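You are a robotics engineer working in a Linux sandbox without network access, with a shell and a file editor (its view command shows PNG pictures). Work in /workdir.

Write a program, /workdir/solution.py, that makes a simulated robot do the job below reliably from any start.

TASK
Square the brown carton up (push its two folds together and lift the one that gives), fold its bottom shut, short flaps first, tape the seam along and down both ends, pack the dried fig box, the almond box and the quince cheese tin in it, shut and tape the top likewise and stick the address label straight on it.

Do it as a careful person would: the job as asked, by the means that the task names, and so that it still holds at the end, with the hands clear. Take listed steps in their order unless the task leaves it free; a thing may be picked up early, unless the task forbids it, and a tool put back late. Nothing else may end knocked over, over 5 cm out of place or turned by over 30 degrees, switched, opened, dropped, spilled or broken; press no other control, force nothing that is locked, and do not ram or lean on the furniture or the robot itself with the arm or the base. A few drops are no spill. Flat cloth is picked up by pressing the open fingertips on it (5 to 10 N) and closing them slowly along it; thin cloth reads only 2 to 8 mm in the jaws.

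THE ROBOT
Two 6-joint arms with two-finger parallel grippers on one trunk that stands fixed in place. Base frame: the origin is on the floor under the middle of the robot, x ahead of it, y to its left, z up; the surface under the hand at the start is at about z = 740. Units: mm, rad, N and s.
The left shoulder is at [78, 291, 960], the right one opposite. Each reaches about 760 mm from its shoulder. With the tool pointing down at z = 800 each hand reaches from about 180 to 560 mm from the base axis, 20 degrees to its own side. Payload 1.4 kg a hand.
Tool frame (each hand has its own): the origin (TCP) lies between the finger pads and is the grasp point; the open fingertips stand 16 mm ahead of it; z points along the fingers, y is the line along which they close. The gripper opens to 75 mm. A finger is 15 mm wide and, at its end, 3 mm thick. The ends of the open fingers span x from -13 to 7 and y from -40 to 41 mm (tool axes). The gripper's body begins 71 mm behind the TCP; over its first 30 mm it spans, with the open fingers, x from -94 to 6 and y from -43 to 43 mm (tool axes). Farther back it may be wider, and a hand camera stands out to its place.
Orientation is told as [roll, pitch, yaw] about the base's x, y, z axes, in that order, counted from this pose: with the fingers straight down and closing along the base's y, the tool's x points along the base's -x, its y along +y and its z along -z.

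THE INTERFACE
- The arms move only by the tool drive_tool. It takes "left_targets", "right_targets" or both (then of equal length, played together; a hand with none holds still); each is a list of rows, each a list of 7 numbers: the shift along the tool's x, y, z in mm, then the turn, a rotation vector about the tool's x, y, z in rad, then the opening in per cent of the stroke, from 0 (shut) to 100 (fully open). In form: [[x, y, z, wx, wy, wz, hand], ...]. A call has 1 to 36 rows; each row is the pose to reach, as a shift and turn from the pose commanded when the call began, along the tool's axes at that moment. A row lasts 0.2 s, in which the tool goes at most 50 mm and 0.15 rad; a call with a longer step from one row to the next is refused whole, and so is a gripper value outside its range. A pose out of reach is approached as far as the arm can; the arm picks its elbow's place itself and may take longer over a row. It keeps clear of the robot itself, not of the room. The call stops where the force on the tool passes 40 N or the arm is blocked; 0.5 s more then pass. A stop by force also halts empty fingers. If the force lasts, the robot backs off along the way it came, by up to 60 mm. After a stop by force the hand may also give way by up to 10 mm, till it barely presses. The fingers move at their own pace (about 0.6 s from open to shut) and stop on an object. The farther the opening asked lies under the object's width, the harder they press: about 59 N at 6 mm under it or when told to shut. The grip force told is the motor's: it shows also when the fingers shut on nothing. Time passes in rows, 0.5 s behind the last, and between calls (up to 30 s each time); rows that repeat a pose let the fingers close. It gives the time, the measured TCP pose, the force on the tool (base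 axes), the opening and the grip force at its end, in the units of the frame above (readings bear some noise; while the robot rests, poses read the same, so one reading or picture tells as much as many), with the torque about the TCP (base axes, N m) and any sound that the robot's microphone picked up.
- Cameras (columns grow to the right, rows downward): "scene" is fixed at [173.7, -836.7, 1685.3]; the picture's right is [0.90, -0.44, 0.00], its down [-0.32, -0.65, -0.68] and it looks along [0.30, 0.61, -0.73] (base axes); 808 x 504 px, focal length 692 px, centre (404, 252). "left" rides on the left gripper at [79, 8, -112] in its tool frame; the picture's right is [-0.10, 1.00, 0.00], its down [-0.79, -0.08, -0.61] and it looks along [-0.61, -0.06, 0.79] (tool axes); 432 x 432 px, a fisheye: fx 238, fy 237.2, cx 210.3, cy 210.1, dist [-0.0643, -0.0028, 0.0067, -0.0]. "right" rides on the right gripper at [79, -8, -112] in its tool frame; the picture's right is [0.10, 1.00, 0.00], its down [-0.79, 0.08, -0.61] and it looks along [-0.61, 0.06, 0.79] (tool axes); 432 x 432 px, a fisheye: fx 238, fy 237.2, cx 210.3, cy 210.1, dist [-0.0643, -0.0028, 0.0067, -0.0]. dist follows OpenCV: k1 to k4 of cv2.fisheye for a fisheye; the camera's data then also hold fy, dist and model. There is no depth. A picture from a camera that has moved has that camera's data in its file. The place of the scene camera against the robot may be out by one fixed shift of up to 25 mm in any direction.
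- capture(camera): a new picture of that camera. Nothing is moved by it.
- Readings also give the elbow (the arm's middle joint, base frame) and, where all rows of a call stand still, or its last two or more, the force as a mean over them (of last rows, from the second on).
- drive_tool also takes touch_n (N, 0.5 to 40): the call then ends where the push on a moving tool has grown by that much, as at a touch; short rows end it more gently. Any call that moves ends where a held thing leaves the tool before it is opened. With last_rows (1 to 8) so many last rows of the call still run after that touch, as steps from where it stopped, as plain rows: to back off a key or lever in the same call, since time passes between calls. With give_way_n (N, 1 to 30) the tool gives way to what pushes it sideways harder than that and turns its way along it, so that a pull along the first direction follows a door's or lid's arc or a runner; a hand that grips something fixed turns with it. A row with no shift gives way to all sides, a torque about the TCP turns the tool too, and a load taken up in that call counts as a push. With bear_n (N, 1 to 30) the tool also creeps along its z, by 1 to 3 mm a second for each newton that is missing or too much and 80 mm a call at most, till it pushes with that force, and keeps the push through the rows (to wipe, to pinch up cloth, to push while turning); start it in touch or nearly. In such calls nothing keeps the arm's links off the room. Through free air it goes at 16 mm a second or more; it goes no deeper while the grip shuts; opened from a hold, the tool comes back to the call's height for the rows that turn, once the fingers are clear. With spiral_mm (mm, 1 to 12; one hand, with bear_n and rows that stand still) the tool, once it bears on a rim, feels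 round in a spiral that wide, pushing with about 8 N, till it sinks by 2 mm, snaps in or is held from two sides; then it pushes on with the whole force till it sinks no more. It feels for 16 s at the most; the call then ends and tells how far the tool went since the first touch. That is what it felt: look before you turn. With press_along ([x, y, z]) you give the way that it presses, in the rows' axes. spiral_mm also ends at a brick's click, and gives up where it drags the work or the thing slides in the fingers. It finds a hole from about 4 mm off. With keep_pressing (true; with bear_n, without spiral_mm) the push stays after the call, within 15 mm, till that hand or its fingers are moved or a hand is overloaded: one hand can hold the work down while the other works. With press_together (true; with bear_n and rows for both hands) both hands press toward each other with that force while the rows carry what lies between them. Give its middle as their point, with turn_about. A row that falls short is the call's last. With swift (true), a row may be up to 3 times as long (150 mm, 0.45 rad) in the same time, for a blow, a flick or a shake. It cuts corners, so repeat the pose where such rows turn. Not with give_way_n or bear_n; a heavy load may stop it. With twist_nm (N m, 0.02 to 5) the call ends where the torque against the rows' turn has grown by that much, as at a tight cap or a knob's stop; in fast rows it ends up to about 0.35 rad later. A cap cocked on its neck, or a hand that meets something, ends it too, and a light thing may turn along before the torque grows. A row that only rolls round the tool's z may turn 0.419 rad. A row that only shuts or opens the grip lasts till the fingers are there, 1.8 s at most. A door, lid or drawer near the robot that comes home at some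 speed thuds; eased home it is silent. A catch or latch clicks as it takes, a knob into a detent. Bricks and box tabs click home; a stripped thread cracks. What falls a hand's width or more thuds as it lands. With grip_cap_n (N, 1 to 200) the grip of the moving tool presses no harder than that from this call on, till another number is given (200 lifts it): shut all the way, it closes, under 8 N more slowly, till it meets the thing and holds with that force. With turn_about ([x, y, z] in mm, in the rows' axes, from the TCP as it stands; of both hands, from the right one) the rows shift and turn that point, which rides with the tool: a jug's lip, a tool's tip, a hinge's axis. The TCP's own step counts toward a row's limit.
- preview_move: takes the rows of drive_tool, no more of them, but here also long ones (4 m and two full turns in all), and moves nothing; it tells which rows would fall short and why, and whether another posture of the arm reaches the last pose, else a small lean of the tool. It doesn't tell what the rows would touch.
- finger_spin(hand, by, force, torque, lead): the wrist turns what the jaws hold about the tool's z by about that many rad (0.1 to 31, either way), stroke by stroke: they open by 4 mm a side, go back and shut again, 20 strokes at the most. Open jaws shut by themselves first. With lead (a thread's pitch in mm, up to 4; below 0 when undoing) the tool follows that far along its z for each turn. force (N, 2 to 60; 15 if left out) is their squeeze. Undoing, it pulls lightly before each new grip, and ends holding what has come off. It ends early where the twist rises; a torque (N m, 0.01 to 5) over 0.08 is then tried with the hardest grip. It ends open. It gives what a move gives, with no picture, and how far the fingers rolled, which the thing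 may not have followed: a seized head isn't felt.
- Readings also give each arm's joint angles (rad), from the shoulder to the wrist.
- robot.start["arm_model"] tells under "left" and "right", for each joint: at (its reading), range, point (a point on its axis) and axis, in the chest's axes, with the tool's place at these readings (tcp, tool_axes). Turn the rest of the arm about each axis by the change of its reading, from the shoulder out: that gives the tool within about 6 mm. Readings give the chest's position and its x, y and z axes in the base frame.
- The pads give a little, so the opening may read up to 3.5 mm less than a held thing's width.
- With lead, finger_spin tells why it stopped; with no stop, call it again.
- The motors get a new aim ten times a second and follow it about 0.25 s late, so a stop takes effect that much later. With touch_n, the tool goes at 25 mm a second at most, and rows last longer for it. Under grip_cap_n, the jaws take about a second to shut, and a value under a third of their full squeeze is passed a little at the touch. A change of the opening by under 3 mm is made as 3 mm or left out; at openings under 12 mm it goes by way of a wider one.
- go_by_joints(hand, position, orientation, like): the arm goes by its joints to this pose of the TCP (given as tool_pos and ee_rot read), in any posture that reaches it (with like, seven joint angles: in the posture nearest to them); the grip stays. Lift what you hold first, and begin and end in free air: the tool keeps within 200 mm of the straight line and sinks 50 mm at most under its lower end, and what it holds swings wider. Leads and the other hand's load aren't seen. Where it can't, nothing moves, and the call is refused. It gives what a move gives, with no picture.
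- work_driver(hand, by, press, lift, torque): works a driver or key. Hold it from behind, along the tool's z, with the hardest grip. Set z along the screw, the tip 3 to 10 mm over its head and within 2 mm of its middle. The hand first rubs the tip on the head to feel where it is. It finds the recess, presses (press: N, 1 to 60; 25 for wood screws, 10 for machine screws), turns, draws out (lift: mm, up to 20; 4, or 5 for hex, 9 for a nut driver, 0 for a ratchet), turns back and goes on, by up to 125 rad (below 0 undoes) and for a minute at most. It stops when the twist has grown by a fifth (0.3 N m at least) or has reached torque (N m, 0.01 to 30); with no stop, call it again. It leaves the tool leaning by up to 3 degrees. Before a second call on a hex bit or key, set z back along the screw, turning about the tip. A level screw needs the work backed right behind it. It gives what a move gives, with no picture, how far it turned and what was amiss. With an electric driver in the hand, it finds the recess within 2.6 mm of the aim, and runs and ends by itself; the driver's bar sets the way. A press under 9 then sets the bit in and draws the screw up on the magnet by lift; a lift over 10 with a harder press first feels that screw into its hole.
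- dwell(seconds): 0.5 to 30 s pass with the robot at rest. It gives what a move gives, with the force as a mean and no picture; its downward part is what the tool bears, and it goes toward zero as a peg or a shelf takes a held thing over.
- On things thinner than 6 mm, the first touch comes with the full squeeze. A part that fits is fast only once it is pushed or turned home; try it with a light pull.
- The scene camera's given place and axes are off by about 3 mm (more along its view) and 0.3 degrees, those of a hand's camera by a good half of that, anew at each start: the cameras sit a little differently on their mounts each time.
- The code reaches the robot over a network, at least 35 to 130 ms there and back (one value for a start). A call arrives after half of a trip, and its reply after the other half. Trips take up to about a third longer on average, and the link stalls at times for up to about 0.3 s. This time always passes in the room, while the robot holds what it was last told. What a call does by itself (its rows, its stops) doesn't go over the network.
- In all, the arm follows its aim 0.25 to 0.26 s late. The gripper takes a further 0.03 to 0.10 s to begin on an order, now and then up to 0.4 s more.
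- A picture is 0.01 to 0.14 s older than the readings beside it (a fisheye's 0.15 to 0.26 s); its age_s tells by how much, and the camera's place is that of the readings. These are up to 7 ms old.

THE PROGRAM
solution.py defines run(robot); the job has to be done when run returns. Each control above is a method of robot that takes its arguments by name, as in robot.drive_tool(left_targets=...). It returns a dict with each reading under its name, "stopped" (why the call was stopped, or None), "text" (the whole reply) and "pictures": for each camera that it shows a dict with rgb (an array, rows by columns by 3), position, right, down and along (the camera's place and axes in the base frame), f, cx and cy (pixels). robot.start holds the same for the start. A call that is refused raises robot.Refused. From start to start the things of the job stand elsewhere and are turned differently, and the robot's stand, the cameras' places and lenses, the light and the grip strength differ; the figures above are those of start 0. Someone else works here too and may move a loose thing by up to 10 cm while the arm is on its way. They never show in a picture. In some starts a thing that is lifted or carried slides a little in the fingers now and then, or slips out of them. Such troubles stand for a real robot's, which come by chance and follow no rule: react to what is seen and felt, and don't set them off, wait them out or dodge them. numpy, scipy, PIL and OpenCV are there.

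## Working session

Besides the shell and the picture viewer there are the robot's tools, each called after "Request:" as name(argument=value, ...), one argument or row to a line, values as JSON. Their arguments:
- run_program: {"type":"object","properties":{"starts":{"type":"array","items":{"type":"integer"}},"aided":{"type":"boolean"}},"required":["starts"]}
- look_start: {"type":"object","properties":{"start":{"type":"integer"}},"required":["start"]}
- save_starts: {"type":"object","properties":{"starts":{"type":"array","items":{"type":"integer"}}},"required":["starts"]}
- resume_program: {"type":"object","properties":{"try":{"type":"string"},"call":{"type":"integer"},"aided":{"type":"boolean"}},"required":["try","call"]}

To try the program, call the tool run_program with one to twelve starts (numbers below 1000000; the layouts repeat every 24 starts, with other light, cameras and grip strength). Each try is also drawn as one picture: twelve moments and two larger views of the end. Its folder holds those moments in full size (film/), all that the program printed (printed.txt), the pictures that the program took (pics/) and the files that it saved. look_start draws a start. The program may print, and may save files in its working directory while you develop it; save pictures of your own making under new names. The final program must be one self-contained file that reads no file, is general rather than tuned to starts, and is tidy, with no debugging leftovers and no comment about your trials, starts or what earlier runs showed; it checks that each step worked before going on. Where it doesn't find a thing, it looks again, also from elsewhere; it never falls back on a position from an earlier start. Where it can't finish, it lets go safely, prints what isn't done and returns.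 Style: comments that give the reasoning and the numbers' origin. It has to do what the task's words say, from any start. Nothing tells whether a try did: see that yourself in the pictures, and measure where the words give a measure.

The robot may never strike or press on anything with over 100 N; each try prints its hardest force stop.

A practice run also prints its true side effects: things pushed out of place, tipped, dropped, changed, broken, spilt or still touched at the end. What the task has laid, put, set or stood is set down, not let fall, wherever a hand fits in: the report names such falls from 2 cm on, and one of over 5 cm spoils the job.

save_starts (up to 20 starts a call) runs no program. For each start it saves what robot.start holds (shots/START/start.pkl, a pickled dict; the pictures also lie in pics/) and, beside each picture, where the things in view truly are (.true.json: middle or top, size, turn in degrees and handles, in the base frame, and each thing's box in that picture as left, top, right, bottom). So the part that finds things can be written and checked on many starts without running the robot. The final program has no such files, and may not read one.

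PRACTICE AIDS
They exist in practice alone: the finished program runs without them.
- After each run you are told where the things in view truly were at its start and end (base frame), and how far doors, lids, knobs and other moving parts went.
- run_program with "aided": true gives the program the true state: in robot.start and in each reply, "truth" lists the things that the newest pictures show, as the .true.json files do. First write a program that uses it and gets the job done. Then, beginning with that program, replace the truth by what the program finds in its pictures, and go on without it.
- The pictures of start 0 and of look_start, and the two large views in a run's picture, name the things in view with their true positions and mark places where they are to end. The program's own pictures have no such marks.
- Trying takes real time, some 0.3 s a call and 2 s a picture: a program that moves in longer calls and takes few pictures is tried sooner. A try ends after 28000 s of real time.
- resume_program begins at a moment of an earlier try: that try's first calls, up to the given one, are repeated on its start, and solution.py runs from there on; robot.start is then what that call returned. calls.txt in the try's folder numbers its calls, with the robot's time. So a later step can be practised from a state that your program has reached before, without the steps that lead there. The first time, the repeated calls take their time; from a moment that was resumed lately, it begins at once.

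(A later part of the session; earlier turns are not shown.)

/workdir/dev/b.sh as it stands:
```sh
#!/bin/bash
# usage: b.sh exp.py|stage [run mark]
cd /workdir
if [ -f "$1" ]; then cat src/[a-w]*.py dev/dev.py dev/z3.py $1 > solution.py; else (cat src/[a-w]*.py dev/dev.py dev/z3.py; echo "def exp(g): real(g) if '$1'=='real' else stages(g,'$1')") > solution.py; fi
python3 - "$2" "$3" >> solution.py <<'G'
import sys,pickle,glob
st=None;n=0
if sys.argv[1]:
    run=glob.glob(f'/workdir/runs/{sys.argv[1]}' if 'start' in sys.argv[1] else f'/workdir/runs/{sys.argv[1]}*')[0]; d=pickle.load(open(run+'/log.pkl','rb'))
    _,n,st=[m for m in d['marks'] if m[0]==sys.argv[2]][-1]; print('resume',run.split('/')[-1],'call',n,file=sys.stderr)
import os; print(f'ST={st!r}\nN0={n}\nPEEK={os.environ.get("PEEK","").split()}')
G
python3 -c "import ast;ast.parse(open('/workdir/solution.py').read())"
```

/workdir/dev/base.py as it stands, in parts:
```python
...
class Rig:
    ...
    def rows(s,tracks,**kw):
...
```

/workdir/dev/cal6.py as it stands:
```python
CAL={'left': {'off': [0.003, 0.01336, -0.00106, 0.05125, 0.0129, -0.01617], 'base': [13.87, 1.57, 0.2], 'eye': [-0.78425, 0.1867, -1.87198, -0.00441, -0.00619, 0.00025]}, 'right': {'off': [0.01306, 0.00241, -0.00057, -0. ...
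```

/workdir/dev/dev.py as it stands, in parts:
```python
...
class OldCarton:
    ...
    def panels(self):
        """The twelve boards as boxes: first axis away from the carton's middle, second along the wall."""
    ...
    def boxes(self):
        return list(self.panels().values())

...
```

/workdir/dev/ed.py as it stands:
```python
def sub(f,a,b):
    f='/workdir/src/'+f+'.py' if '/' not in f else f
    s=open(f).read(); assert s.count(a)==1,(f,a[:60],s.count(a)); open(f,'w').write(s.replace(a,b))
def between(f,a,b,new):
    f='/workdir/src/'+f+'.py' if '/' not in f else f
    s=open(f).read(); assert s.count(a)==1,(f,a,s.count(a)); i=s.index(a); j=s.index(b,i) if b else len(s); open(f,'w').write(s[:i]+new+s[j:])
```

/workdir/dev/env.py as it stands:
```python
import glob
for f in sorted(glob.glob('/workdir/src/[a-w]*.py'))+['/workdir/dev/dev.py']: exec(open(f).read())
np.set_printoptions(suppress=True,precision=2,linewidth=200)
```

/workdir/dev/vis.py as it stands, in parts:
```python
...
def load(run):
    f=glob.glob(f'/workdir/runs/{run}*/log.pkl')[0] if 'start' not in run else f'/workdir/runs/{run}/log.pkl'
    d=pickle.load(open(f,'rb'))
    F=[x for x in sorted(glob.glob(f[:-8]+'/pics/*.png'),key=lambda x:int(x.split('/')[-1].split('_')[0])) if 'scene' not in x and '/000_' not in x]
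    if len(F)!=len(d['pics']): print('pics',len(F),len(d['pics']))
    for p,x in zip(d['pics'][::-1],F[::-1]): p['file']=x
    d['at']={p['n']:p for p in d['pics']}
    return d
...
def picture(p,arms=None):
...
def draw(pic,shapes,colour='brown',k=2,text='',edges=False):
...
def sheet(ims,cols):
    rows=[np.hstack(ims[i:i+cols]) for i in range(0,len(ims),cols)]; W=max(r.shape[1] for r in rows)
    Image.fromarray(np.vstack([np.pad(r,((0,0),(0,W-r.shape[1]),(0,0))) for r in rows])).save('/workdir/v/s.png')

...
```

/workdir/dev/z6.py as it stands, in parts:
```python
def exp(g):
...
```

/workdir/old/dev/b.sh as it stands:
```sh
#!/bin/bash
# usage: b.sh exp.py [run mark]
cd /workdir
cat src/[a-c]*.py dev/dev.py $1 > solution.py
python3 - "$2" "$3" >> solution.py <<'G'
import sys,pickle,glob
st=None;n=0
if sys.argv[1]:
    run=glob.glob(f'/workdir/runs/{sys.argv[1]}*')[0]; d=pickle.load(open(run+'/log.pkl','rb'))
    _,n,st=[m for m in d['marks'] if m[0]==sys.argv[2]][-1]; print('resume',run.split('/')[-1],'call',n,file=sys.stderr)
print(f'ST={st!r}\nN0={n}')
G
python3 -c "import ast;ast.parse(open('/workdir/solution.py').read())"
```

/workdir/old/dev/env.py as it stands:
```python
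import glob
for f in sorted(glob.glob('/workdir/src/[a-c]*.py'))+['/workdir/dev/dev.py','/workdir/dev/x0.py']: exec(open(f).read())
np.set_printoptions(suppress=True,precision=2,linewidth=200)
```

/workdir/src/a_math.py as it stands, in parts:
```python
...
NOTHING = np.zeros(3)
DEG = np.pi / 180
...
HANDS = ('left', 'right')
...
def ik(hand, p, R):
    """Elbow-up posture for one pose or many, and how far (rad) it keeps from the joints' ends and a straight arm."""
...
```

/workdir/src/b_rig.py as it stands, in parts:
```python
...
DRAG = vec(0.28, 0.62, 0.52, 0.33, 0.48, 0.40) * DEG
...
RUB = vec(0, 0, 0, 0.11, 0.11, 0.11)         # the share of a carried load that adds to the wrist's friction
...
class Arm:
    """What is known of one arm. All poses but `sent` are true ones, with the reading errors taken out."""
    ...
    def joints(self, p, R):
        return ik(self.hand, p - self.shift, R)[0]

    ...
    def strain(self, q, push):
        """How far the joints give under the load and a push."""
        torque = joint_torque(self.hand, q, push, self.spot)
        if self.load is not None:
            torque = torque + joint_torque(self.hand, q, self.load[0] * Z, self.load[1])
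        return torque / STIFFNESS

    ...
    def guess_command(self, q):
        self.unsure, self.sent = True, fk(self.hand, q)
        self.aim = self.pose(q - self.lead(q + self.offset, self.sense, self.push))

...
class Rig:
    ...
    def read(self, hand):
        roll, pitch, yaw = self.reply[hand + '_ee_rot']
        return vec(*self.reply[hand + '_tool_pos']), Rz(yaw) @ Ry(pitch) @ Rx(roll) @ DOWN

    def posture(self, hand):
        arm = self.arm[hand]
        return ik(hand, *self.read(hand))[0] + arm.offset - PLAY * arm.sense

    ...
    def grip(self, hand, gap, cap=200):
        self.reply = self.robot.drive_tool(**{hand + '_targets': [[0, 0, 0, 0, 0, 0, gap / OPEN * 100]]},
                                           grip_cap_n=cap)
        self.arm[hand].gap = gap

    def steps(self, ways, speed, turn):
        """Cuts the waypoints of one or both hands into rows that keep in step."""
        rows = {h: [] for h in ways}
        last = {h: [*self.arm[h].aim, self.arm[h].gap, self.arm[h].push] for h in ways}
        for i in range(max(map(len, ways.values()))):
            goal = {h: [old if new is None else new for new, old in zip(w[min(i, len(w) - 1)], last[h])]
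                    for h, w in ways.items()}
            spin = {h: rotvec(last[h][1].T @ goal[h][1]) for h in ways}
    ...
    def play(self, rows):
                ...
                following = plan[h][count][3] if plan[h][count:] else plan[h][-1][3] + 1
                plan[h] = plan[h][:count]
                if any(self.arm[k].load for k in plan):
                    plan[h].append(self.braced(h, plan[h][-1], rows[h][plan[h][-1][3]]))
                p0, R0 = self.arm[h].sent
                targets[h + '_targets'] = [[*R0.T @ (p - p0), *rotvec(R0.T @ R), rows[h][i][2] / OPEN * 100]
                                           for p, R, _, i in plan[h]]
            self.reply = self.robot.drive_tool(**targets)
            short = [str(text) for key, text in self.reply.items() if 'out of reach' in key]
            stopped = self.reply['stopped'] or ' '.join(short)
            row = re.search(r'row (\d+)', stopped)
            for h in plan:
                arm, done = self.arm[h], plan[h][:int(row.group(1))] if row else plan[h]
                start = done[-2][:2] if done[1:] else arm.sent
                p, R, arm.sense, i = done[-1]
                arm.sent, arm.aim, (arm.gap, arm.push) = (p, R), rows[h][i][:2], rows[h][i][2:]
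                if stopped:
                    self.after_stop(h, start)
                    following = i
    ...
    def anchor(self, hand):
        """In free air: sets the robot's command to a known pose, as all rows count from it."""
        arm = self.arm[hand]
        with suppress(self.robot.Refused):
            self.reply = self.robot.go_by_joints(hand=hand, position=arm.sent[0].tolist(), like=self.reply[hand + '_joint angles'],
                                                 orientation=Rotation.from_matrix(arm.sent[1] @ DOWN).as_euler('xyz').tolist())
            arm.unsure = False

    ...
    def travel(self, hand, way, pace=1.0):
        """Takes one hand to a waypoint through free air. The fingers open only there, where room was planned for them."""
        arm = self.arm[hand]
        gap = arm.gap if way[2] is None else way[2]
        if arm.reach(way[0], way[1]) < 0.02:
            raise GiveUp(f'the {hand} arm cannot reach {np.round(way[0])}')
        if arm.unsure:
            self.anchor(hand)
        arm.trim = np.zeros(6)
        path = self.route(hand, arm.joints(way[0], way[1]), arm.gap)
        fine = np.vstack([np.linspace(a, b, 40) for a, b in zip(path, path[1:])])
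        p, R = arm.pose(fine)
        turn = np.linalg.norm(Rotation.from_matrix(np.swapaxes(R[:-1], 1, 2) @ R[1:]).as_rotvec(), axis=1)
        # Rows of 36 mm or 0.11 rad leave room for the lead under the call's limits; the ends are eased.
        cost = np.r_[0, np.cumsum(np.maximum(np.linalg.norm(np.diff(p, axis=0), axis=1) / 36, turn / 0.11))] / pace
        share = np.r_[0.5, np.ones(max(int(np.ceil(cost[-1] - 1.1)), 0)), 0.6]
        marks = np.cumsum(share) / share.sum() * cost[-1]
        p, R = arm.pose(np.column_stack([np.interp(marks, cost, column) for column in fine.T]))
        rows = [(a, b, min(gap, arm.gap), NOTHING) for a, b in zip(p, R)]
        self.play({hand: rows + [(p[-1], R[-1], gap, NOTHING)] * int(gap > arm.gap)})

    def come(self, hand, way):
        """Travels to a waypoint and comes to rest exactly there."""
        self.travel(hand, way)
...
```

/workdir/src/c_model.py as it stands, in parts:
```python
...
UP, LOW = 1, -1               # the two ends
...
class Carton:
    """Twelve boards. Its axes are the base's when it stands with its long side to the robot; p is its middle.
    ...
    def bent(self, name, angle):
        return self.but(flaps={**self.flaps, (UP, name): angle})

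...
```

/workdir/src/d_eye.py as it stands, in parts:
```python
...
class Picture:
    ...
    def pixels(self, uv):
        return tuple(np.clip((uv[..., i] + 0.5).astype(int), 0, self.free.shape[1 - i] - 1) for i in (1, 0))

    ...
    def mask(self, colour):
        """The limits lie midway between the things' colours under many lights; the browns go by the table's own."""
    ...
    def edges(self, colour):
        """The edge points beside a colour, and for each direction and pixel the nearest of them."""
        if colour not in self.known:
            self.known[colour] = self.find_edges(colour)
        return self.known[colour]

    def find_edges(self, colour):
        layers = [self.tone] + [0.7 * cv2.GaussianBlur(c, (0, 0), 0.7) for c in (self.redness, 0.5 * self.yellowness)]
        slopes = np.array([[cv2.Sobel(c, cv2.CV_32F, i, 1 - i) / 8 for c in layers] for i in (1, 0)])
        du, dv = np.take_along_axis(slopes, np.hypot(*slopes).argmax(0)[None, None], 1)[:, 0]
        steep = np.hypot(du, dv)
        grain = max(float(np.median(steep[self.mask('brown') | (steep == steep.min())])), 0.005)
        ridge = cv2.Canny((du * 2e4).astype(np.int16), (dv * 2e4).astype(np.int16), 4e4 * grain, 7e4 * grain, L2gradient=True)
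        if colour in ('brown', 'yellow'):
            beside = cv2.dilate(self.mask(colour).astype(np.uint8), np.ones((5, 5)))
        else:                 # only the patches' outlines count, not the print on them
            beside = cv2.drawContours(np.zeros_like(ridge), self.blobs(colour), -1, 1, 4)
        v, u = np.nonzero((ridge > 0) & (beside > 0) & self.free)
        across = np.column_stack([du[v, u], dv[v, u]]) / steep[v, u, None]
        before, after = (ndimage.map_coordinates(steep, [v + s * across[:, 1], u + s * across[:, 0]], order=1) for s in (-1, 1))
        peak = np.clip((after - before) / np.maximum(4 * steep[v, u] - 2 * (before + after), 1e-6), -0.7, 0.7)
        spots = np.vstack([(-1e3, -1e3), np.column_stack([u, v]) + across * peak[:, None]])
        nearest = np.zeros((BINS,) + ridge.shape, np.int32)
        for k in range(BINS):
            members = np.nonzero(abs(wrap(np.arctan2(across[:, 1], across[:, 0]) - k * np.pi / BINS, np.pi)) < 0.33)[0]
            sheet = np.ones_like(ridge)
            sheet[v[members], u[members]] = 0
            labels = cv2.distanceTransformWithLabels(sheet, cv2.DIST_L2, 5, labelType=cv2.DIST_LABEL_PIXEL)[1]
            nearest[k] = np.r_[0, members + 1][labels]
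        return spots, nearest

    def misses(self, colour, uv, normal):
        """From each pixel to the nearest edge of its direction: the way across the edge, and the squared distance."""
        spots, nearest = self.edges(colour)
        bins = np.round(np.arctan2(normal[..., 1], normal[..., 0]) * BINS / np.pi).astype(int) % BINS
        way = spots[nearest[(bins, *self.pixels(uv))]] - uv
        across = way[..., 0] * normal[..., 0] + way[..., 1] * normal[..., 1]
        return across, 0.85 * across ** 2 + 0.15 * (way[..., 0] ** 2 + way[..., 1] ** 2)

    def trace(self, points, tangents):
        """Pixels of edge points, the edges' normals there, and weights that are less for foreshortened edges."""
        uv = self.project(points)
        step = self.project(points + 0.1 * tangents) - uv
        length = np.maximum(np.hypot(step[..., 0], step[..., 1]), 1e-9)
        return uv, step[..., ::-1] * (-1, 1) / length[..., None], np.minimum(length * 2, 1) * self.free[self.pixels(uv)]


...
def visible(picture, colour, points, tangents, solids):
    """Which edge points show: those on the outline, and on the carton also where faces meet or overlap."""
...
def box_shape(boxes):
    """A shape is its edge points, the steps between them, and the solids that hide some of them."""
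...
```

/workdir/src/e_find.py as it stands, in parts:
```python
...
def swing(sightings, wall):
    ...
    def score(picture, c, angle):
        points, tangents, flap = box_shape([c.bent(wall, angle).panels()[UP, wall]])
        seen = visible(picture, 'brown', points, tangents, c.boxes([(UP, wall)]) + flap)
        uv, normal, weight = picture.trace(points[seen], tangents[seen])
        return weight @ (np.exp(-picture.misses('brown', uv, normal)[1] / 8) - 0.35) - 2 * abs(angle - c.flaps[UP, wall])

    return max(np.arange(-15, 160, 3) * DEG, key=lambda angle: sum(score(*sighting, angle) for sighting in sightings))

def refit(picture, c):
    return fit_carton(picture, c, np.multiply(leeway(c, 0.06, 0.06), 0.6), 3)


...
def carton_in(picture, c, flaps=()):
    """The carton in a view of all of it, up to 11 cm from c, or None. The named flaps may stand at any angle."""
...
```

```bash
cd /workdir && export OMP_NUM_THREADS=1 && python3 - <<'E'
import pickle,numpy as np
np.set_printoptions(suppress=True,precision=2,linewidth=200)
d=pickle.load(open('runs/085_start49/log.pkl','rb'))
for p in d['plays']:
    if p['n']>=788 and p['h']=='right': print(p['n'],p['who'][:2],p['sent']-p['read'],p['trim'],p['miss'].round())
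print([e['r'] for e in d['log'] if e['n']==793])
E
grep -h "out of reach" runs/08*/log.txt runs/07*/log.txt | cut -c1-200 | head -20
```

```text
788 ['travel', 'come'] [ 0.   -0.04  0.   -0.02 -0.01  0.01] [0. 0. 0. 0. 0. 0.] [ 0.  1. -3.]
789 ['go', 'w'] [-0.   -0.04  0.   -0.02 -0.01  0.01] [-0.   -0.01  0.    0.   -0.   -0.  ] [ 1.  1. -1.]
791 ['go', 'w'] [ 0.    0.02  0.01  0.02 -0.    0.  ] [-0.   -0.01  0.    0.   -0.   -0.  ] [20. -3. 31.]
792 ['go', 'w'] [ 0.    0.04  0.01  0.04  0.01 -0.  ] [-0.   -0.01  0.    0.   -0.   -0.  ] [20. -2. 11.]
794 ['go', 'w'] [ 0.01  0.1  -0.18  0.17  0.01 -0.  ] [-0.   -0.01  0.    0.   -0.   -0.  ] [-9.  3. -1.]
797 ['travel', 'aim_camera'] [ 0.03  0.03 -0.09  0.06  0.03  0.11] [0. 0. 0. 0. 0. 0.] [-17.   1.  -5.]
801 ['travel', 'come'] [ 0.01  0.13 -0.18  0.15  0.02 -0.  ] [0. 0. 0. 0. 0. 0.] [-6. -0.  1.]
802 ['go', 'w'] [ 0.01  0.14 -0.2   0.18  0.02  0.  ] [ 0.01  0.1  -0.1   0.1   0.01  0.  ] [ -6.   2. -10.]
804 ['go', 'w'] [ 0.01  0.13 -0.13  0.13  0.02  0.01] [ 0.01  0.1  -0.1   0.1   0.01  0.  ] [-5.  2. -3.]
806 ['go', 'w'] [ 0.01  0.07 -0.19  0.16  0.    0.  ] [ 0.01  0.1  -0.1   0.1   0.01  0.  ] [-10.   3. -13.]
807 ['travel', 'come'] [ 0.01  0.06 -0.16  0.13 -0.01  0.  ] [0. 0. 0. 0. 0. 0.] [-11.  -2.  14.]
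808 ['go', 'w'] [ 0.01  0.1  -0.19  0.16 -0.01  0.01] [ 0.01  0.1  -0.1   0.1  -0.    0.01] [-8. -0.  0.]
810 ['go', 'w'] [ 0.01  0.1  -0.15  0.13 -0.01  0.01] [ 0.01  0.1  -0.1   0.1  -0.    0.01] [-6. -0. -2.]
811 ['go', 'w'] [ 0.01  0.11 -0.12  0.13  0.01  0.01] [ 0.01  0.1  -0.1   0.1  -0.    0.01] [-4. -0. -6.]
813 ['go', 'w'] [ 0.01  0.11 -0.19  0.17  0.01  0.  ] [ 0.01  0.1  -0.1   0.1  -0.    0.01] [-10.   1. -11.]
815 ['travel', 'rest'] [ 0.01  0.18 -0.22  0.14  0.01  0.01] [0. 0. 0. 0. 0. 0.] [-19.   0.  -7.]
[{'stopped': None, 'time': 1826.1, 'left_tool_pos': [329.6, 329.9, 990.1], 'left_ee_rot': [-0.017, -0.096, 0.024], 'left_wrist_force': [0.8, -0.2, -1.4], 'left_mean force': [0.92, -0.05, -0.18], 'left_moment': [0.02, -0.01, -0.05], 'left_grip_width': 74.8, 'left_grasp_force': 0.0, 'left_joint angles': [-0.112, 0.077, 0.0, 1.693, 1.278, 1.546, -0.086], 'left_elbow': [100.0, 304.0, 1222.8], 'right_tool_pos': [424.1, -400.6, 781.2], 'right_ee_rot': [-0.101, -0.147, 0.424], 'right_wrist_force': [-0.2, 0.5, 0.4], 'right_mean force': [0.1, 0.06, 0.01], 'right_moment': [0.0, -0.02, 0.01], 'right_grip_width': 49.6, 'right_grasp_force': 0.0, 'right_joint angles': [-0.202, 0.602, 0.0, 1.862, 0.499, 1.567, -0.62], 'right_elbow': [226.0, -334.1, 1178.1], 'right hand out of reach, approached as far as the arm can': "row 1 (row 1: the arm can't take that pose from this posture; short by 0.0 mm and 0.105 rad)", "right joints allow a turn about the tool's z of": [2.793, -1.396], 'chest position': [-0.1, 0.1, 959.9], 'chest axes': [[1.0, 0.0, 0.0], [0.0, 1.0, 0.0], [0.0, 0.0, 1.0]]}]
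   >> #146 t=267 right hand out of reach, approached as far as the arm can : row 3 (row 3: the arm would meet the robot's body; short by 6.0 mm and 0.0 rad)
   >> #166 t=306 right hand out of reach, approached as far as the arm can : row 2 (row 2: the arm would meet the robot's body; short by 5.0 mm and 0.0 rad)
   >> #186 t=344 right hand out of reach, approached as far as the arm can : row 2 (row 2: the arm would meet the robot's body; short by 4.0 mm and 0.0 rad)
   >> #206 t=382 right hand out of reach, approached as far as the arm can : row 2 (row 2: the arm would meet the robot's body; short by 5.0 mm and 0.0 rad)
   >> #226 t=420 right hand out of reach, approached as far as the arm can : row 2 (row 2: the arm would meet the robot's body; short by 5.0 mm and 0.0 rad)
   >> #199 t=407 right hand out of reach, approached as far as the arm can : row 4 (row 4: joint 4 at its end (1 is at the shoulder); short by 7.0 mm and 0.0 rad)
   >> #793 t=1826 right hand out of reach, approached as far as the arm can : row 1 (row 1: the arm can't take that pose from this posture; short by 0.0 mm and 0.105 rad)
   >> #673 t=1606 right hand out of reach, approached as far as the arm can : row 1 (row 1: the arm would meet the other arm; short by 6.0 mm and 0.017 rad)
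   >> #640 t=1522 right hand out of reach, approached as far as the arm can : row 1 (row 1: the arm would meet the other arm; short by 5.0 mm and 0.017 rad)
   >> #688 t=1651 right hand out of reach, approached as far as the arm can : row 1 (row 1: the arm would meet the other arm; short by 9.0 mm and 0.052 rad)
   >> #329 t=820 right hand out of reach, approached as far as the arm can : row 2 (row 2: the arm would meet the other arm; short by 9.0 mm and 0.035 rad)
   >> #332 t=828 left hand out of reach, approached as far as the arm can : row 8 (row 8: the arm would meet the other arm; short by 4.0 mm and 0.0 rad)
   >> #333 t=830 right hand out of reach, approached as far as the arm can : row 7 (row 7: the arm would meet the other arm; short by 3.0 mm and 0.0 rad)
```

```bash
cd /workdir && export OMP_NUM_THREADS=1 && cat > dev/drift.py <<'E'
# drift.py run : what is left of the following error after each free move
exec(open('/workdir/dev/vis.py').read())
allr=[]
for f in sorted(glob.glob(f'/workdir/runs/{sys.argv[1]}*/log.pkl')):
    d=pickle.load(open(f,'rb')); out={h:[] for h in HANDS}; last={}
    P=d['plays']
    for i,p in enumerate(P):
        if p['who'][0]=='travel':
            A=Arm(p['h']); A.load=p['load']; st=A.strain(p['read'],NOTHING)
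            r=p['sent']-p['read']-st-(DRAG+RUB*abs(st))*p['sense']; out[p['h']].append((p['n'],r,p['load'] is not None))
    for h in HANDS:
        R=np.array([r for _,r,_ in out[h]])/DEG; k=len(R)//5
        print(f.split('/')[-2][9:],h[0],' '.join(str(np.round(np.median(R[i*k:(i+1)*k],0)[1:4],1)) for i in (0,2,4)),'max',np.round(abs(R).max(0),1),[ (n,int(l)) for n,r,l in out[h] if abs(r).max()>3*DEG][:6])
E
python3 dev/drift.py 085 | sed -E 's/ +/ /g; s/\[ /[/g'
```

```text
48 l [-0. -0.1 -0. ] [-0. 0. -0.1] [0.2 -0.1 -0.1] max [0.7 0.7 1.1 0.9 1.1 0.7] []
48 r [0.1 0.1 -0.2] [-0.3 0.1 0.1] [-0.1 0.4 -0.1] max [0.3 0.7 0.9 2.4 1. 1.5] []
49 l [0. -0. -0.] [-0. -0.1 0. ] [0.1 -0.1 0.1] max [0.4 0.7 1.2 1.2 0.6 0.9] []
49 r [0. -0.1 -0. ] [0. -0.2 -0.1] [-0. 0.3 0. ] max [2. 11.1 11.9 9.9 2.1 6.1] [(797, 0), (801, 0), (807, 1), (815, 0)]
50 l [0.1 -0.2 -0.2] [0.1 -0.2 -0.1] [0.1 -0.2 -0.1] max [0.3 0.9 1.4 0.8 1.4 0.7] []
50 r [0. -0.3 0. ] [0.1 -0.2 0.4] [-0.1 0. -0.3] max [0.4 1.2 1.3 2.6 2.6 0.7] []
52 l [-0.1 0. -0. ] [-0. -0.1 0.1] [0.2 -0.3 -0.1] max [0.9 0.9 1.3 2.1 1. 1.4] []
52 r [0.1 -0.2 0. ] [-0.1 -0. -0. ] [0.1 0. -0.1] max [0.3 1.4 1.7 2.3 0.9 1.7] []
53 l [-0. -0. -0.] [0.1 -0.1 -0.1] [0. -0.1 -0.1] max [0.9 0.6 1.3 1. 0.9 0.7] []
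53 r [0.1 -0.1 -0. ] [-0.1 -0. -0.1] [-0. 0. 0.1] max [0.4 1.3 1.3 1.8 0.9 0.8] []
55 l [0.2 -0.1 -0.1] [0.1 -0.3 0. ] [-0.1 0.1 -0.3] max [0.6 1.5 2.7 1.3 0.7 0.7] []
55 r [0. 0. 0.1] [0. 0.1 -0.2] [-0.1 -0.1 0.2] max [0.4 0.9 1.1 2.1 1. 0.6] []
56 l [-0. -0.1 -0.2] [-0.2 -0.1 -0.1] [0.2 0.1 -0.2] max [0.5 0.9 1.4 1.2 0.9 0.7] []
56 r [0.2 -0.2 0. ] [-0. -0.1 0. ] [-0. -0.1 -0.1] max [0.5 0.7 1.3 2.3 0.8 0.9] []
57 l [0. -0.3 0.2] [0.2 -0.3 0.1] [0.2 -0.2 -0. ] max [0.5 0.7 1.4 0.7 1.3 1. ] []
57 r [0.2 -0.3 0.1] [-0. -0.1 -0. ] [0. 0. -0.2] max [0.5 1.1 1.4 1.6 0.7 1. ] []
61 l [0.1 -0.2 -0. ] [0. -0.2 0.1] [0.1 -0.1 -0.1] max [1. 0.9 1.1 1. 1.5 0.7] []
61 r [-0.1 -0.1 0.1] [-0. 0. -0.1] [-0. -0.1 0.2] max [0.4 1. 0.8 1.7 0.6 1.1] []
62 l [-0.1 0.1 -0.1] [0.2 -0.2 -0.1] [-0. 0.1 -0.1] max [0.5 0.7 1.9 1. 0.8 0.6] []
62 r [-0.1 0. -0. ] [-0.1 -0.1 0.1] [-0.1 -0.1 0.2] max [0.3 0.9 0.9 1.7 0.8 0.8] []
63 l [-0.1 -0.1 0. ] [0. -0.1 -0.1] [0.1 -0.1 -0.1] max [0.9 0.9 1.2 1.2 1.5 0.9] []
63 r [0.1 -0.2 0.1] [-0.1 -0.1 -0.1] [-0.1 0.1 0.1] max [0.4 0.9 1. 2. 0.8 0.7] []
64 l [-0.1 0. -0.1] [0.1 -0.1 -0.1] [0. -0. -0.] max [0.3 0.8 1.1 1.8 1. 1.2] []
64 r [0.1 -0.3 0.1] [0.1 -0.1 0.2] [-0.1 0.1 -0.1] max [0.4 0.9 1. 2. 0.7 0.9] []
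```

```bash
cd /workdir && export OMP_NUM_THREADS=1 && python3 - <<'E'
exec(open('dev/ed.py').read())
sub('b_rig',"""        self.arm[hand].gap = gap

""","""        self.arm[hand].gap = gap
        if self.trouble():        # letting go under strain, the robot puts its command where the hand is
            self.arm[hand].guess_command(ik(hand, *self.read(hand))[0])

    def trouble(self):
        \"\"\"Why the last call was stopped or fell short, if it did.\"\"\"
        return self.reply['stopped'] or ' '.join(str(text) for key, text in self.reply.items() if 'out of reach' in key)

""")
sub('b_rig',"""            short = [str(text) for key, text in self.reply.items() if 'out of reach' in key]
            stopped = self.reply['stopped'] or ' '.join(short)
""","""            stopped = self.trouble()
""")
sub('b_rig',"""* int(gap > arm.gap)})
""","""* int(gap > arm.gap)})
        if np.abs(arm.joints(*arm.aim) - self.posture(hand)).max() > 0.08:       # friction explains up to 0.05 rad
            self.anchor(hand)
""")
E
grep -n "bend_long" -A22 runs/085_start56/log.txt | grep -v "choose . 1.00" | cut -c1-190 | sed -E 's/ +/ /g' | head -70
```

```text
85:bend_long far t=535 #230
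86- choose l 0.97 (1 80d 85 70d)
87- choose r -333.33 (-1 60d 70 85d)
88- [#234 l] NO FIT | true c=[450 -99 871] yaw 4.3 skew 88 UP n1 l94 f-6 r95 LOW n0 l-0 f1 r?
90- [#238 l] c=[451 -95 870] yaw 4.9 skew 88 UP n0 l94 f-7 r97 m206 s0.72 | err [ 3 -3 -1] [-0.1 -0. 0.6] sk-0 -1 -1 -1 2
92- [#252 l] c=[453 -98 869] yaw 4.1 skew 88 UP n0 l93 f39 r97 m198 s0.70 | err [ 3 -4 -2] [-0.2 0.1 0.6] sk-1 -1 -1 1 2
94- [#257 l] c=[453 -96 870] yaw 4.7 skew 88 UP n1 l94 f39 r97 m179 s0.79 | err [ 3 -2 -1] [-0.1 -0.1 1.1] sk-1 0 -1 1 2
95- => far 39 (true 38)
96-shift_open ([452 -94] 5d) 30 t=611 #257
97-crease right near t=611 #257
99- [#262 r] c=[454 -94 870] yaw 4.4 skew 88 UP n1 l93 f39 r97 m188 s0.79 | err [ 4 0 -2] [0.2 0.1 0.8] sk-0 0 -1 1 2
101- [#275 r] c=[451 -93 871] yaw 4.2 skew 89 UP n48 l95 f40 r97 m226 s0.76 | err [2 1 0] [0.1 0.7 0.5] sk0 1 1 2 2
103- [#280 r] c=[454 -94 872] yaw 4.3 skew 89 UP n48 l96 f40 r98 m222 s0.89 | err [5 0 0] [0.1 0.1 0.5] sk0 1 1 2 3
104- => near 48 (true 47)
105-== mark bfold call 280 t=657 cpu 30
106-tape ([452 -94] 5d) t=657 #280
--
260:bend_long far t=1497 #653
261- choose l 0.98 (1 75d 85 75d)
262- choose r -333.33 (-1 60d 70 85d)
263- [#657 l] NO FIT | true c=[ 459 -110 797] yaw 3.9 skew 92 UP n0 l93 f1 r92 LOW n90 l90 f90 r90
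265- [#661 l] c=[ 460 -107 796] yaw 4.7 skew 92 UP n1 l92 f0 r94 m183 s0.66 | err [ 3 -3 -1] [-0.1 0.2 0.8] sk-1 1 -1 -1 2
267- [#675 l] c=[ 460 -107 795] yaw 4.3 skew 91 UP n1 l92 f40 r94 m183 s0.67 | err [ 3 -4 -2] [-0.2 0.3 0.9] sk-1 1 -1 -1 2
269- [#680 l] c=[ 461 -106 797] yaw 4.7 skew 91 UP n-0 l94 f17 r94 m213 s0.73 | err [ 3 -3 -1] [-0.2 -0.1 1.2] sk-1 -0 2 -24 2
270- => far 18 (true 41)
271- !!RETRY the far flap does not stay folded
273- [#685 l] c=[ 461 -107 795] yaw 4.2 skew 91 UP n-0 l92 f16 r94 m175 s0.55 | err [ 3 -4 -2] [-0.2 0.3 0.8] sk-1 -1 -1 -25 2
274-shift_open ([ 461 -110] 4d) 8 t=1591 #685
275:bend_long far t=1591 #685
276- choose l 0.98 (1 75d 85 75d)
277- choose r -3.95 (-1 60d 85 75d)
278- [#689 l] c=[ 461 -106 795] yaw 5.0 skew 91 UP n-0 l92 f16 r94 m70 s0.52 | err [ 3 -3 -2] [-0.6 0.2 1.5] sk-1 -1 -1 -25 2
279- !!RETRY the flap is not in the left hand
281- [#697 l] NO FIT | true c=[ 464 -131 797] yaw -0.1 skew 92 UP n0 l93 f44 r92 LOW n90 l90 f90 r?
283- [#702 l] c=[ 466 -127 796] yaw 1.1 skew 91 UP n-0 l94 f17 r95 m189 s0.65 | err [ 4 -3 -1] [ 0.1 -0. 1.2] sk-1 -1 1 -27 3
284- choose l 0.91 (0d 0d 0d 1)
285- [#707 l] c=[ 469 -126 797] yaw 3.3 skew 90 UP n-1 l92 f46 r94 m174 s0.67 | err [ 7 -1 -1] [-0.1 -0.1 3.4] sk-2 -2 -1 2 3
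286- => far 44 (true 44)
287-shift_open ([ 461 -110] 4d) 30 t=1643 #707
288-crease right near t=1643 #707
290- [#711 r] c=[ 466 -125 796] yaw 0.8 skew 91 UP n0 l92 f44 r95 m163 s0.80 | err [ 4 0 -1] [0.1 0.3 0.9] sk-1 -0 -1 -0 3
292- [#724 r] c=[ 463 -124 798] yaw 0.4 skew 93 UP n48 l92 f45 r94 m203 s0.72 | err [1 1 1] [0.3 0.3 0.6] sk0 2 -1 1 2
294- [#729 r] c=[ 465 -124 798] yaw 0.2 skew 93 UP n48 l92 f45 r95 m222 s0.89 | err [3 1 1] [-0.1 0.1 0.4] sk1 2 -1 1 3
295- => near 47 (true 46)
296-== mark tfold call 729 t=1689 cpu 71
297-tape ([ 461 -110] 4d) t=1689 #729
```

```bash
cd /workdir && export OMP_NUM_THREADS=1 && cat dev/vis.py | cut -c1-240; cat dev/ov.py | cut -c1-240
```

```text
exec(open('/workdir/dev/env.py').read())
import sys,time
from PIL import Image
cv2.setNumThreads(1)
def load(run):
    f=glob.glob(f'/workdir/runs/{run}*/log.pkl')[0] if 'start' not in run else f'/workdir/runs/{run}/log.pkl'
    d=pickle.load(open(f,'rb'))
    F=[x for x in sorted(glob.glob(f[:-8]+'/pics/*.png'),key=lambda x:int(x.split('/')[-1].split('_')[0])) if 'scene' not in x and '/000_' not in x]
    if len(F)!=len(d['pics']): print('pics',len(F),len(d['pics']))
    for p,x in zip(d['pics'][::-1],F[::-1]): p['file']=x
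    d['at']={p['n']:p for p in d['pics']}
    return d
def rgb(p):
    if 'rgb' in p: return p['rgb']
    return np.array(Image.open(p['file']).convert('RGB'))
def picture(p,arms=None):
    h=p['cam']; a=arms[h] if arms else Arm(h)
    if 'rgb' not in p:
        a.__dict__.update(p['arm']); pic=Picture(dict(p['data'],rgb=rgb(p)),a,p['reading'],(np.zeros((1,3)),np.zeros(1))); pic.free=np.unpackbits(p['free']).reshape(432,432)>0; return pic
    B=[]
    for k in HANDS:
        c,r=arm_balls(k,p['q'][k],p['gap'][k]); B.append((c+p['at'][k][0]-fk(k,p['q'][k])[0],r))
    a.shift=p['at'][h][0]-fk(h,p['q'][h])[0]; P,R=p['at'][h]; a.fixing=(p['position']-P)@R,R.T@camera_axes(p)
    return Picture(p,a,p['q'][h],(np.vstack([b[0] for b in B]),np.concatenate([b[1] for b in B])))
def alltruth(d):
    T={}
    for p in ([d['start']] if 'start' in d else [])+d['pics'][:14]: T.update(things(p['truth']))
    return T
def draw(pic,shapes,colour='brown',k=2,text='',edges=False):
    im=cv2.resize(pic.data['rgb'],None,fx=k,fy=k,interpolation=cv2.INTER_CUBIC)
    f=cv2.resize(pic.free.astype(np.uint8),None,fx=k,fy=k,interpolation=0); im[(f==0),2]=np.clip(im[(f==0),2].astype(int)+50,0,255)
    px=lambda u:(int((u[0]+.5)*k),int((u[1]+.5)*k))
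    if edges:
        for u in pic.edges(colour)[0][1:]: im[min(px(u)[1],432*k-1),min(px(u)[0],432*k-1)]=(0,255,255)
    for s in shapes:
        col=colour
        if isinstance(s[0],str): col,s=s
        P,T,S=s; v=visible(pic,col,P,T,S); uv,n,w=pic.trace(P[v],T[v]); m=pic.misses(col,uv,n)[1]
        for u,mm in zip(uv,m): cv2.circle(im,px(u),1,(0,255,0) if mm<1.5 else (255,0,0),-1)
    cv2.putText(im,text,(4,18),0,.6,(255,255,0),2); return im
def sheet(ims,cols):
    rows=[np.hstack(ims[i:i+cols]) for i in range(0,len(ims),cols)]; W=max(r.shape[1] for r in rows)
    Image.fromarray(np.vstack([np.pad(r,((0,0),(0,W-r.shape[1]),(0,0))) for r in rows])).save('/workdir/v/s.png')

def clear_of(balls, boxes): return min([float((b.distance(balls[0]) - balls[1]).min()) for b in boxes], default=1e3)
import sys,pickle,glob
exec(open('/workdir/dev/base.py').read()); exec(open('/workdir/dev/cal6.py').read())
from PIL import Image
def axes_draw(im,c,h,q,base,k,off):
    p,R,P,A=fk(h,q,True); p=p+base; P=[x+base for x in P]
    def L(a,b,col): 
        u=(project(c,np.array([a,b]))-off)*k; cv2.line(im,tuple(u[0].astype(int)),tuple(u[1].astype(int)),col,1,cv2.LINE_AA)
    for a,b in zip(P[:-1],P[1:]): L(a,b,(255,0,0))
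    def box(x0,x1,y0,y1,z0,z1,col):
        V=lambda i,j,l:p+R@vec((x0,x1)[i],(y0,y1)[j],(z0,z1)[l])
        for i in(0,1):
            for j in(0,1): L(V(0,i,j),V(1,i,j),col);L(V(i,0,j),V(i,1,j),col);L(V(i,j,0),V(i,j,1),col)
    box(-94,6,-43,43,-101,-71,(0,255,0)); box(-13,7,-40,40,16,16,(0,255,0)); box(-44,-44,0,0,-166,-101,(255,0,0)); box(77,81,-SIDE[h]*-8-2,-SIDE[h]*-8+2,-114,-110,(0,255,255))
out=[]
for run in sys.argv[1:]:
    d=pickle.load(open(glob.glob(f'/workdir/runs/{run}*')[0]+'/log.pkl','rb')); c=[p for p in d['pics'] if p['cam']=='scene'][-1]; print(c['position'])
    c=dict(c); c['position']=np.array(c['position'])+vec(*eval(open('/workdir/dev/shift6').read()))
    q={h:joints(c['r'],h)+np.array(CAL[h]['off']) for h in SIDE}
    m=project(c,(fk('left',q['left'],True)[2][4]+fk('right',q['right'],True)[2][4])/2)[0]; off=np.clip(m-[200,160],0,[408,184]).astype(int); k=2.2
    im=cv2.resize(c['rgb'][off[1]:off[1]+320,off[0]:off[0]+400],None,fx=k,fy=k,interpolation=cv2.INTER_CUBIC); im=(255*(im/255.)**.65).astype(np.uint8)
    for h in SIDE: axes_draw(im,c,h,q[h],np.array(CAL[h]['base']),k,off)
    out.append(im)
Image.fromarray(np.vstack([np.hstack(out[i:i+2]) for i in range(0,len(out),2)])).save('/workdir/v/s.png')
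```

```bash
cd /workdir && export OMP_NUM_THREADS=1 && cat > /tmp/a.py <<'E'
exec(open('/workdir/dev/vis.py').read())
d=load('085_start56'); ims=[]
for n,angs in ((675,(17,41)),(680,(17,41))):
    p=d['at'][n]; pic=picture(p); c=Carton(**p['prior']); c=refit(pic,c.bent('far',41*DEG)).carton
    for a in angs:
        k=c.bent('far',a*DEG); im=draw(pic,[box_shape(k.boxes())],k=3,text=f'{n} {a}',edges=True); ims.append(im[250:900,330:1000])
    def score(angle):
        points, tangents, flap = box_shape([c.bent('far', angle).panels()[UP, 'far']])
        seen = visible(pic, 'brown', points, tangents, c.boxes([(UP, 'far')]) + flap)
        uv, normal, weight = pic.trace(points[seen], tangents[seen])
        return weight @ (np.exp(-pic.misses('brown', uv, normal)[1] / 8) - 0.35)
    print(n,[(a,round(score(a*DEG))) for a in range(0,70,3)])
sheet(ims,2)
E
python3 /tmp/a.py
```

```text
675 [(0, -12), (3, -13), (6, -13), (9, -14), (12, -13), (15, 8), (18, 14), (21, 5), (24, -3), (27, -9), (30, -14), (33, -10), (36, 6), (39, 21), (42, 24), (45, 22), (48, 18), (51, 3), (54, -4), (57, 1), (60, 5), (63, 8), (66, 7), (69, 3)]
680 [(0, -13), (3, -10), (6, -9), (9, -2), (12, 15), (15, 42), (18, 40), (21, 23), (24, 5), (27, 3), (30, 2), (33, 1), (36, 11), (39, 28), (42, 25), (45, 21), (48, 23), (51, 17), (54, 4), (57, -1), (60, 7), (63, 20), (66, 16), (69, 14)]
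```

View /workdir/v/s.png

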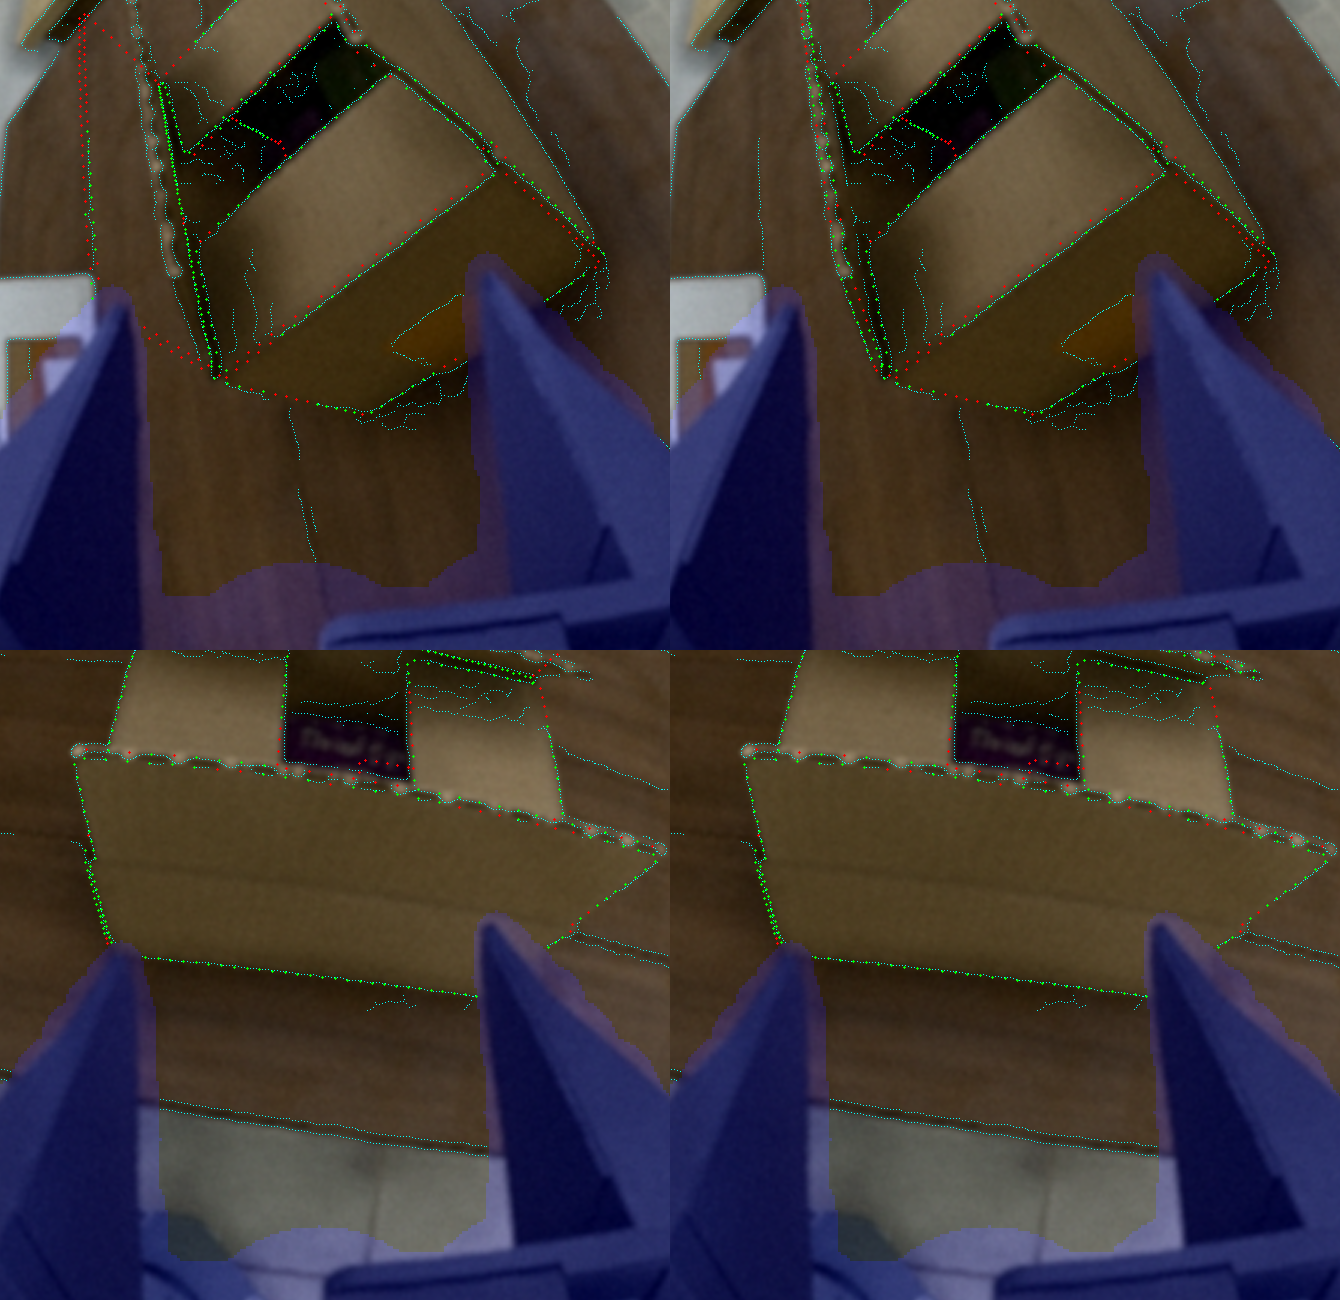

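```bash
cd /workdir && export OMP_NUM_THREADS=1 && cat > dev/sw.py <<'E'
# collects flap-angle score curves for the looks after folding
exec(open('/workdir/dev/vis.py').read())
out=[]; ANG=np.arange(-15,160,3)
for f in sorted(sum((glob.glob(f'/workdir/runs/{r}*/log.txt') for r in sys.argv[2:]),[])):
    run=f.split('/')[-2]; d=load(run); seen=[]
    for l in open(f):
        m=re.match(r'\s*\[#(\d+) .\] c=',l)
        if m: seen.append(int(m.group(1)))
        m=re.match(r'\s*=> (\w+) (-?\d+) \(true (-?\d+)\)',l)
        if m:
            wall,true=m.group(1),int(m.group(3)); rec=dict(run=run,n=seen[-1],wall=wall,true=true,est=int(m.group(2)),data=[])
            for n in seen[-2:]:
                p=d['at'][n]; pic=picture(p); c=Carton(**p['prior']); rec.setdefault('prior',c.flaps[UP,wall]/DEG)
                fit=carton_in(pic,c.bent(wall,true*DEG))
                if not fit: continue
                c=fit.carton; rows=[]
                layers=[pic.tone]+[0.7*cv2.GaussianBlur(k,(0,0),0.7) for k in (pic.redness,0.5*pic.yellowness)]
                steep=np.max([np.hypot(cv2.Sobel(k,cv2.CV_32F,1,0),cv2.Sobel(k,cv2.CV_32F,0,1))/8 for k in layers],0)
                grain=max(float(np.median(steep[pic.mask('brown')])),0.005); big=cv2.dilate(steep,np.ones((3,3)))/grain
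                for a in ANG:
                    points,tangents,flap=box_shape([c.bent(wall,a*DEG).panels()[UP,wall]])
                    s=visible(pic,'brown',points,tangents,c.boxes([(UP,wall)])+flap); uv,normal,weight=pic.trace(points[s],tangents[s])
                    rows.append(np.c_[weight,pic.misses('brown',uv,normal)[1],big[pic.pixels(uv)]].astype(np.float32))
                rec['data'].append(rows)
            out.append(rec)
pickle.dump(out,open(f'/tmp/sw{sys.argv[1]}.pkl','wb')); print(len(out))
E
(python3 dev/sw.py a 081 & python3 dev/sw.py b 085; wait) 2>&1 | tail
```

```text
137
133
```

```bash
cd /workdir && export OMP_NUM_THREADS=1 && cat > /tmp/b.py <<'E'
import pickle,numpy as np
D=pickle.load(open('/tmp/swa.pkl','rb'))+pickle.load(open('/tmp/swb.pkl','rb')); ANG=np.arange(-15,160,3)
def test(name,f):
    M=[];E=[]
    for r in D:
        if not r['data']: continue
        s=np.array([sum(f(v[i]) for v in r['data']) for i in range(len(ANG))]); near=abs(ANG-r['true'])<=9
        far=abs(ANG-r['true'])>12
        M.append(((s[near].max()-s[far].max())/abs(s[near].max()),s[near].max()-s[far].max(),r['run'][4:]+f"#{r['n']}",r['wall'],r['true'],ANG[far][s[far].argmax()])); E.append(ANG[near][s[near].argmax()]-r['true'])
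    M.sort(); print(name,'margins',np.round(np.percentile([m[0] for m in M],(0,1,3,10,50)),2),'err',np.round(np.percentile(E,(1,10,50,90,99))),[(round(float(m[1])),*m[2:4],m[4],int(m[5])) for m in M[:3]])
test('now',lambda v:v[:,0]@(np.exp(-v[:,1]/8)-.35))
for s in (4,6,8,12):
  for b in (.2,.3):
    test(f'sat{s} {b}',lambda v:v[:,0]@(np.exp(-v[:,1]/8)*np.minimum(v[:,2]/s,1)-b))
for s in (8,12): test(f'mag{s}',lambda v:v[:,0]@(np.minimum(v[:,2]/s,1)-.4))
for s in (6,8,12): test(f'wide{s}',lambda v:v[:,0]@(np.exp(-v[:,1]/18)*np.minimum(v[:,2]/s,1)-.35))
print(np.percentile([r['true']-r['prior'] for r in D],(0,1,5,50,95,99,100)))
E
python3 /tmp/b.py
```

```text
now margins [-0.13  0.11  0.19  0.26  0.43] err [-2. -1.  0.  2.  3.] [(-7, 'start56#680', 'far', 41, 18), (0, 'start52#189', 'right', 102, 156), (6, 'start46#600', 'far', 38, 24)]
sat4 0.2 margins [-0.06  0.08  0.19  0.24  0.37] err [-2. -1.  1.  2.  3.] [(-4, 'start56#680', 'far', 41, 18), (1, 'start52#189', 'right', 102, 156), (6, 'start48#683', 'far', 41, 15)]
sat4 0.3 margins [0.03 0.19 0.24 0.28 0.44] err [-2. -1.  0.  2.  3.] [(2, 'start56#680', 'far', 41, 18), (1, 'start52#189', 'right', 102, 156), (12, 'start30#597', 'far', 40, 18)]
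sat6 0.2 margins [0.06 0.15 0.22 0.25 0.42] err [-2. -1.  0.  2.  3.] [(4, 'start56#680', 'far', 41, 15), (1, 'start52#189', 'right', 102, 156), (10, 'start48#683', 'far', 41, 15)]
sat6 0.3 margins [0.07 0.21 0.27 0.31 0.49] err [-2. -1.  0.  2.  3.] [(1, 'start52#189', 'right', 102, 156), (10, 'start56#680', 'far', 41, 15), (11, 'start34#602', 'far', 41, 153)]
sat8 0.2 margins [0.11 0.18 0.23 0.26 0.46] err [-2. -1.  0.  2.  3.] [(2, 'start52#189', 'right', 102, 156), (7, 'start56#680', 'far', 41, 15), (12, 'start30#597', 'far', 40, 15)]
sat8 0.3 margins [0.18 0.25 0.28 0.32 0.54] err [-2. -1.  0.  2.  2.] [(2, 'start52#189', 'right', 102, 156), (13, 'start26#884', 'far', 41, 153), (13, 'start56#680', 'far', 41, 15)]
sat12 0.2 margins [0.08 0.2  0.24 0.28 0.53] err [-2. -1.  0.  2.  3.] [(4, 'start56#680', 'far', 41, 15), (4, 'start34#582', 'left', 96, 147), (6, 'start47#224', 'left', 96, 156)]
sat12 0.3 margins [0.22 0.26 0.31 0.37 0.67] err [-2. -1.  0.  2.  3.] [(5, 'start34#582', 'left', 96, 147), (12, 'start26#884', 'far', 41, 153), (7, 'start49#614', 'left', 92, 150)]
mag8 margins [0.03 0.06 0.1  0.15 0.35] err [-2. -1.  0.  2.  3.] [(2, 'start27#649', 'near', 46, 33), (3, 'start64#773', 'near', 46, 33), (2, 'start37#621', 'left', 95, 147)]
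mag12 margins [0.07 0.12 0.2  0.25 0.53] err [-2. -1.  1.  2.  3.] [(2, 'start36#616', 'left', 93, 150), (3, 'start37#621', 'left', 95, 147), (3, 'start34#582', 'left', 96, 147)]
wide6 margins [0.08 0.23 0.24 0.27 0.43] err [-2. -1.  0.  2.  3.] [(1, 'start52#189', 'right', 102, 159), (8, 'start27#246', 'left', 95, 159), (8, 'start49#614', 'left', 92, 150)]
wide8 margins [0.15 0.23 0.25 0.29 0.49] err [-2. -1.  1.  2.  3.] [(2, 'start52#189', 'right', 102, 159), (7, 'start37#621', 'left', 95, 159), (7, 'start34#582', 'left', 96, 156)]
wide12 margins [0.18 0.26 0.28 0.35 0.64] err [-2. -1.  1.  2.  3.] [(4, 'start34#582', 'left', 96, 147), (6, 'start36#616', 'left', 93, 159), (7, 'start37#621', 'left', 95, 159)]
[-5.6        -4.6        -3.6         0.8        16.55       25.43805781
 39.86803091]
```

```bash
cd /workdir && export OMP_NUM_THREADS=1 && python3 - <<'E'
exec(open('dev/ed.py').read())
sub('d_eye','''        """The edge points beside a colour, and for each direction and pixel the nearest of them."""''',
'''        """The edge points beside a colour, for each direction and pixel the nearest of them, and how sharp it is there."""''')
sub('d_eye',"        return spots, nearest\n","        return spots, nearest, np.minimum(cv2.dilate(steep, np.ones((3, 3))) / (10 * grain), 1)\n")
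sub('d_eye',"        spots, nearest = self.edges(colour)\n","        spots, nearest, _ = self.edges(colour)\n")
sub('e_find',"""        return weight @ (np.exp(-picture.misses('brown', uv, normal)[1] / 8) - 0.35) - 2 * abs(angle - c.flaps[UP, wall])

    return max(np.arange(-15, 160, 3)""","""        sharp = picture.edges('brown')[2][picture.pixels(uv)]       # the table's grain makes long, but faint, edges
        return weight @ (sharp * np.exp(-picture.misses('brown', uv, normal)[1] / 8) - 0.3) - 4 * abs(angle - c.flaps[UP, wall])

    return max(np.arange(-15, 130, 3)""")
E
dev/b.sh done && python3 dev/fake.py -q 2 9 2>&1 | grep -E "mark done|Error|Stopped|RETRY" ; cp -r src old/src_086; dev/b.sh real
```

```text
== mark done call 593 t=1478 cpu 36
== mark done call 583 t=1448 cpu 71
```

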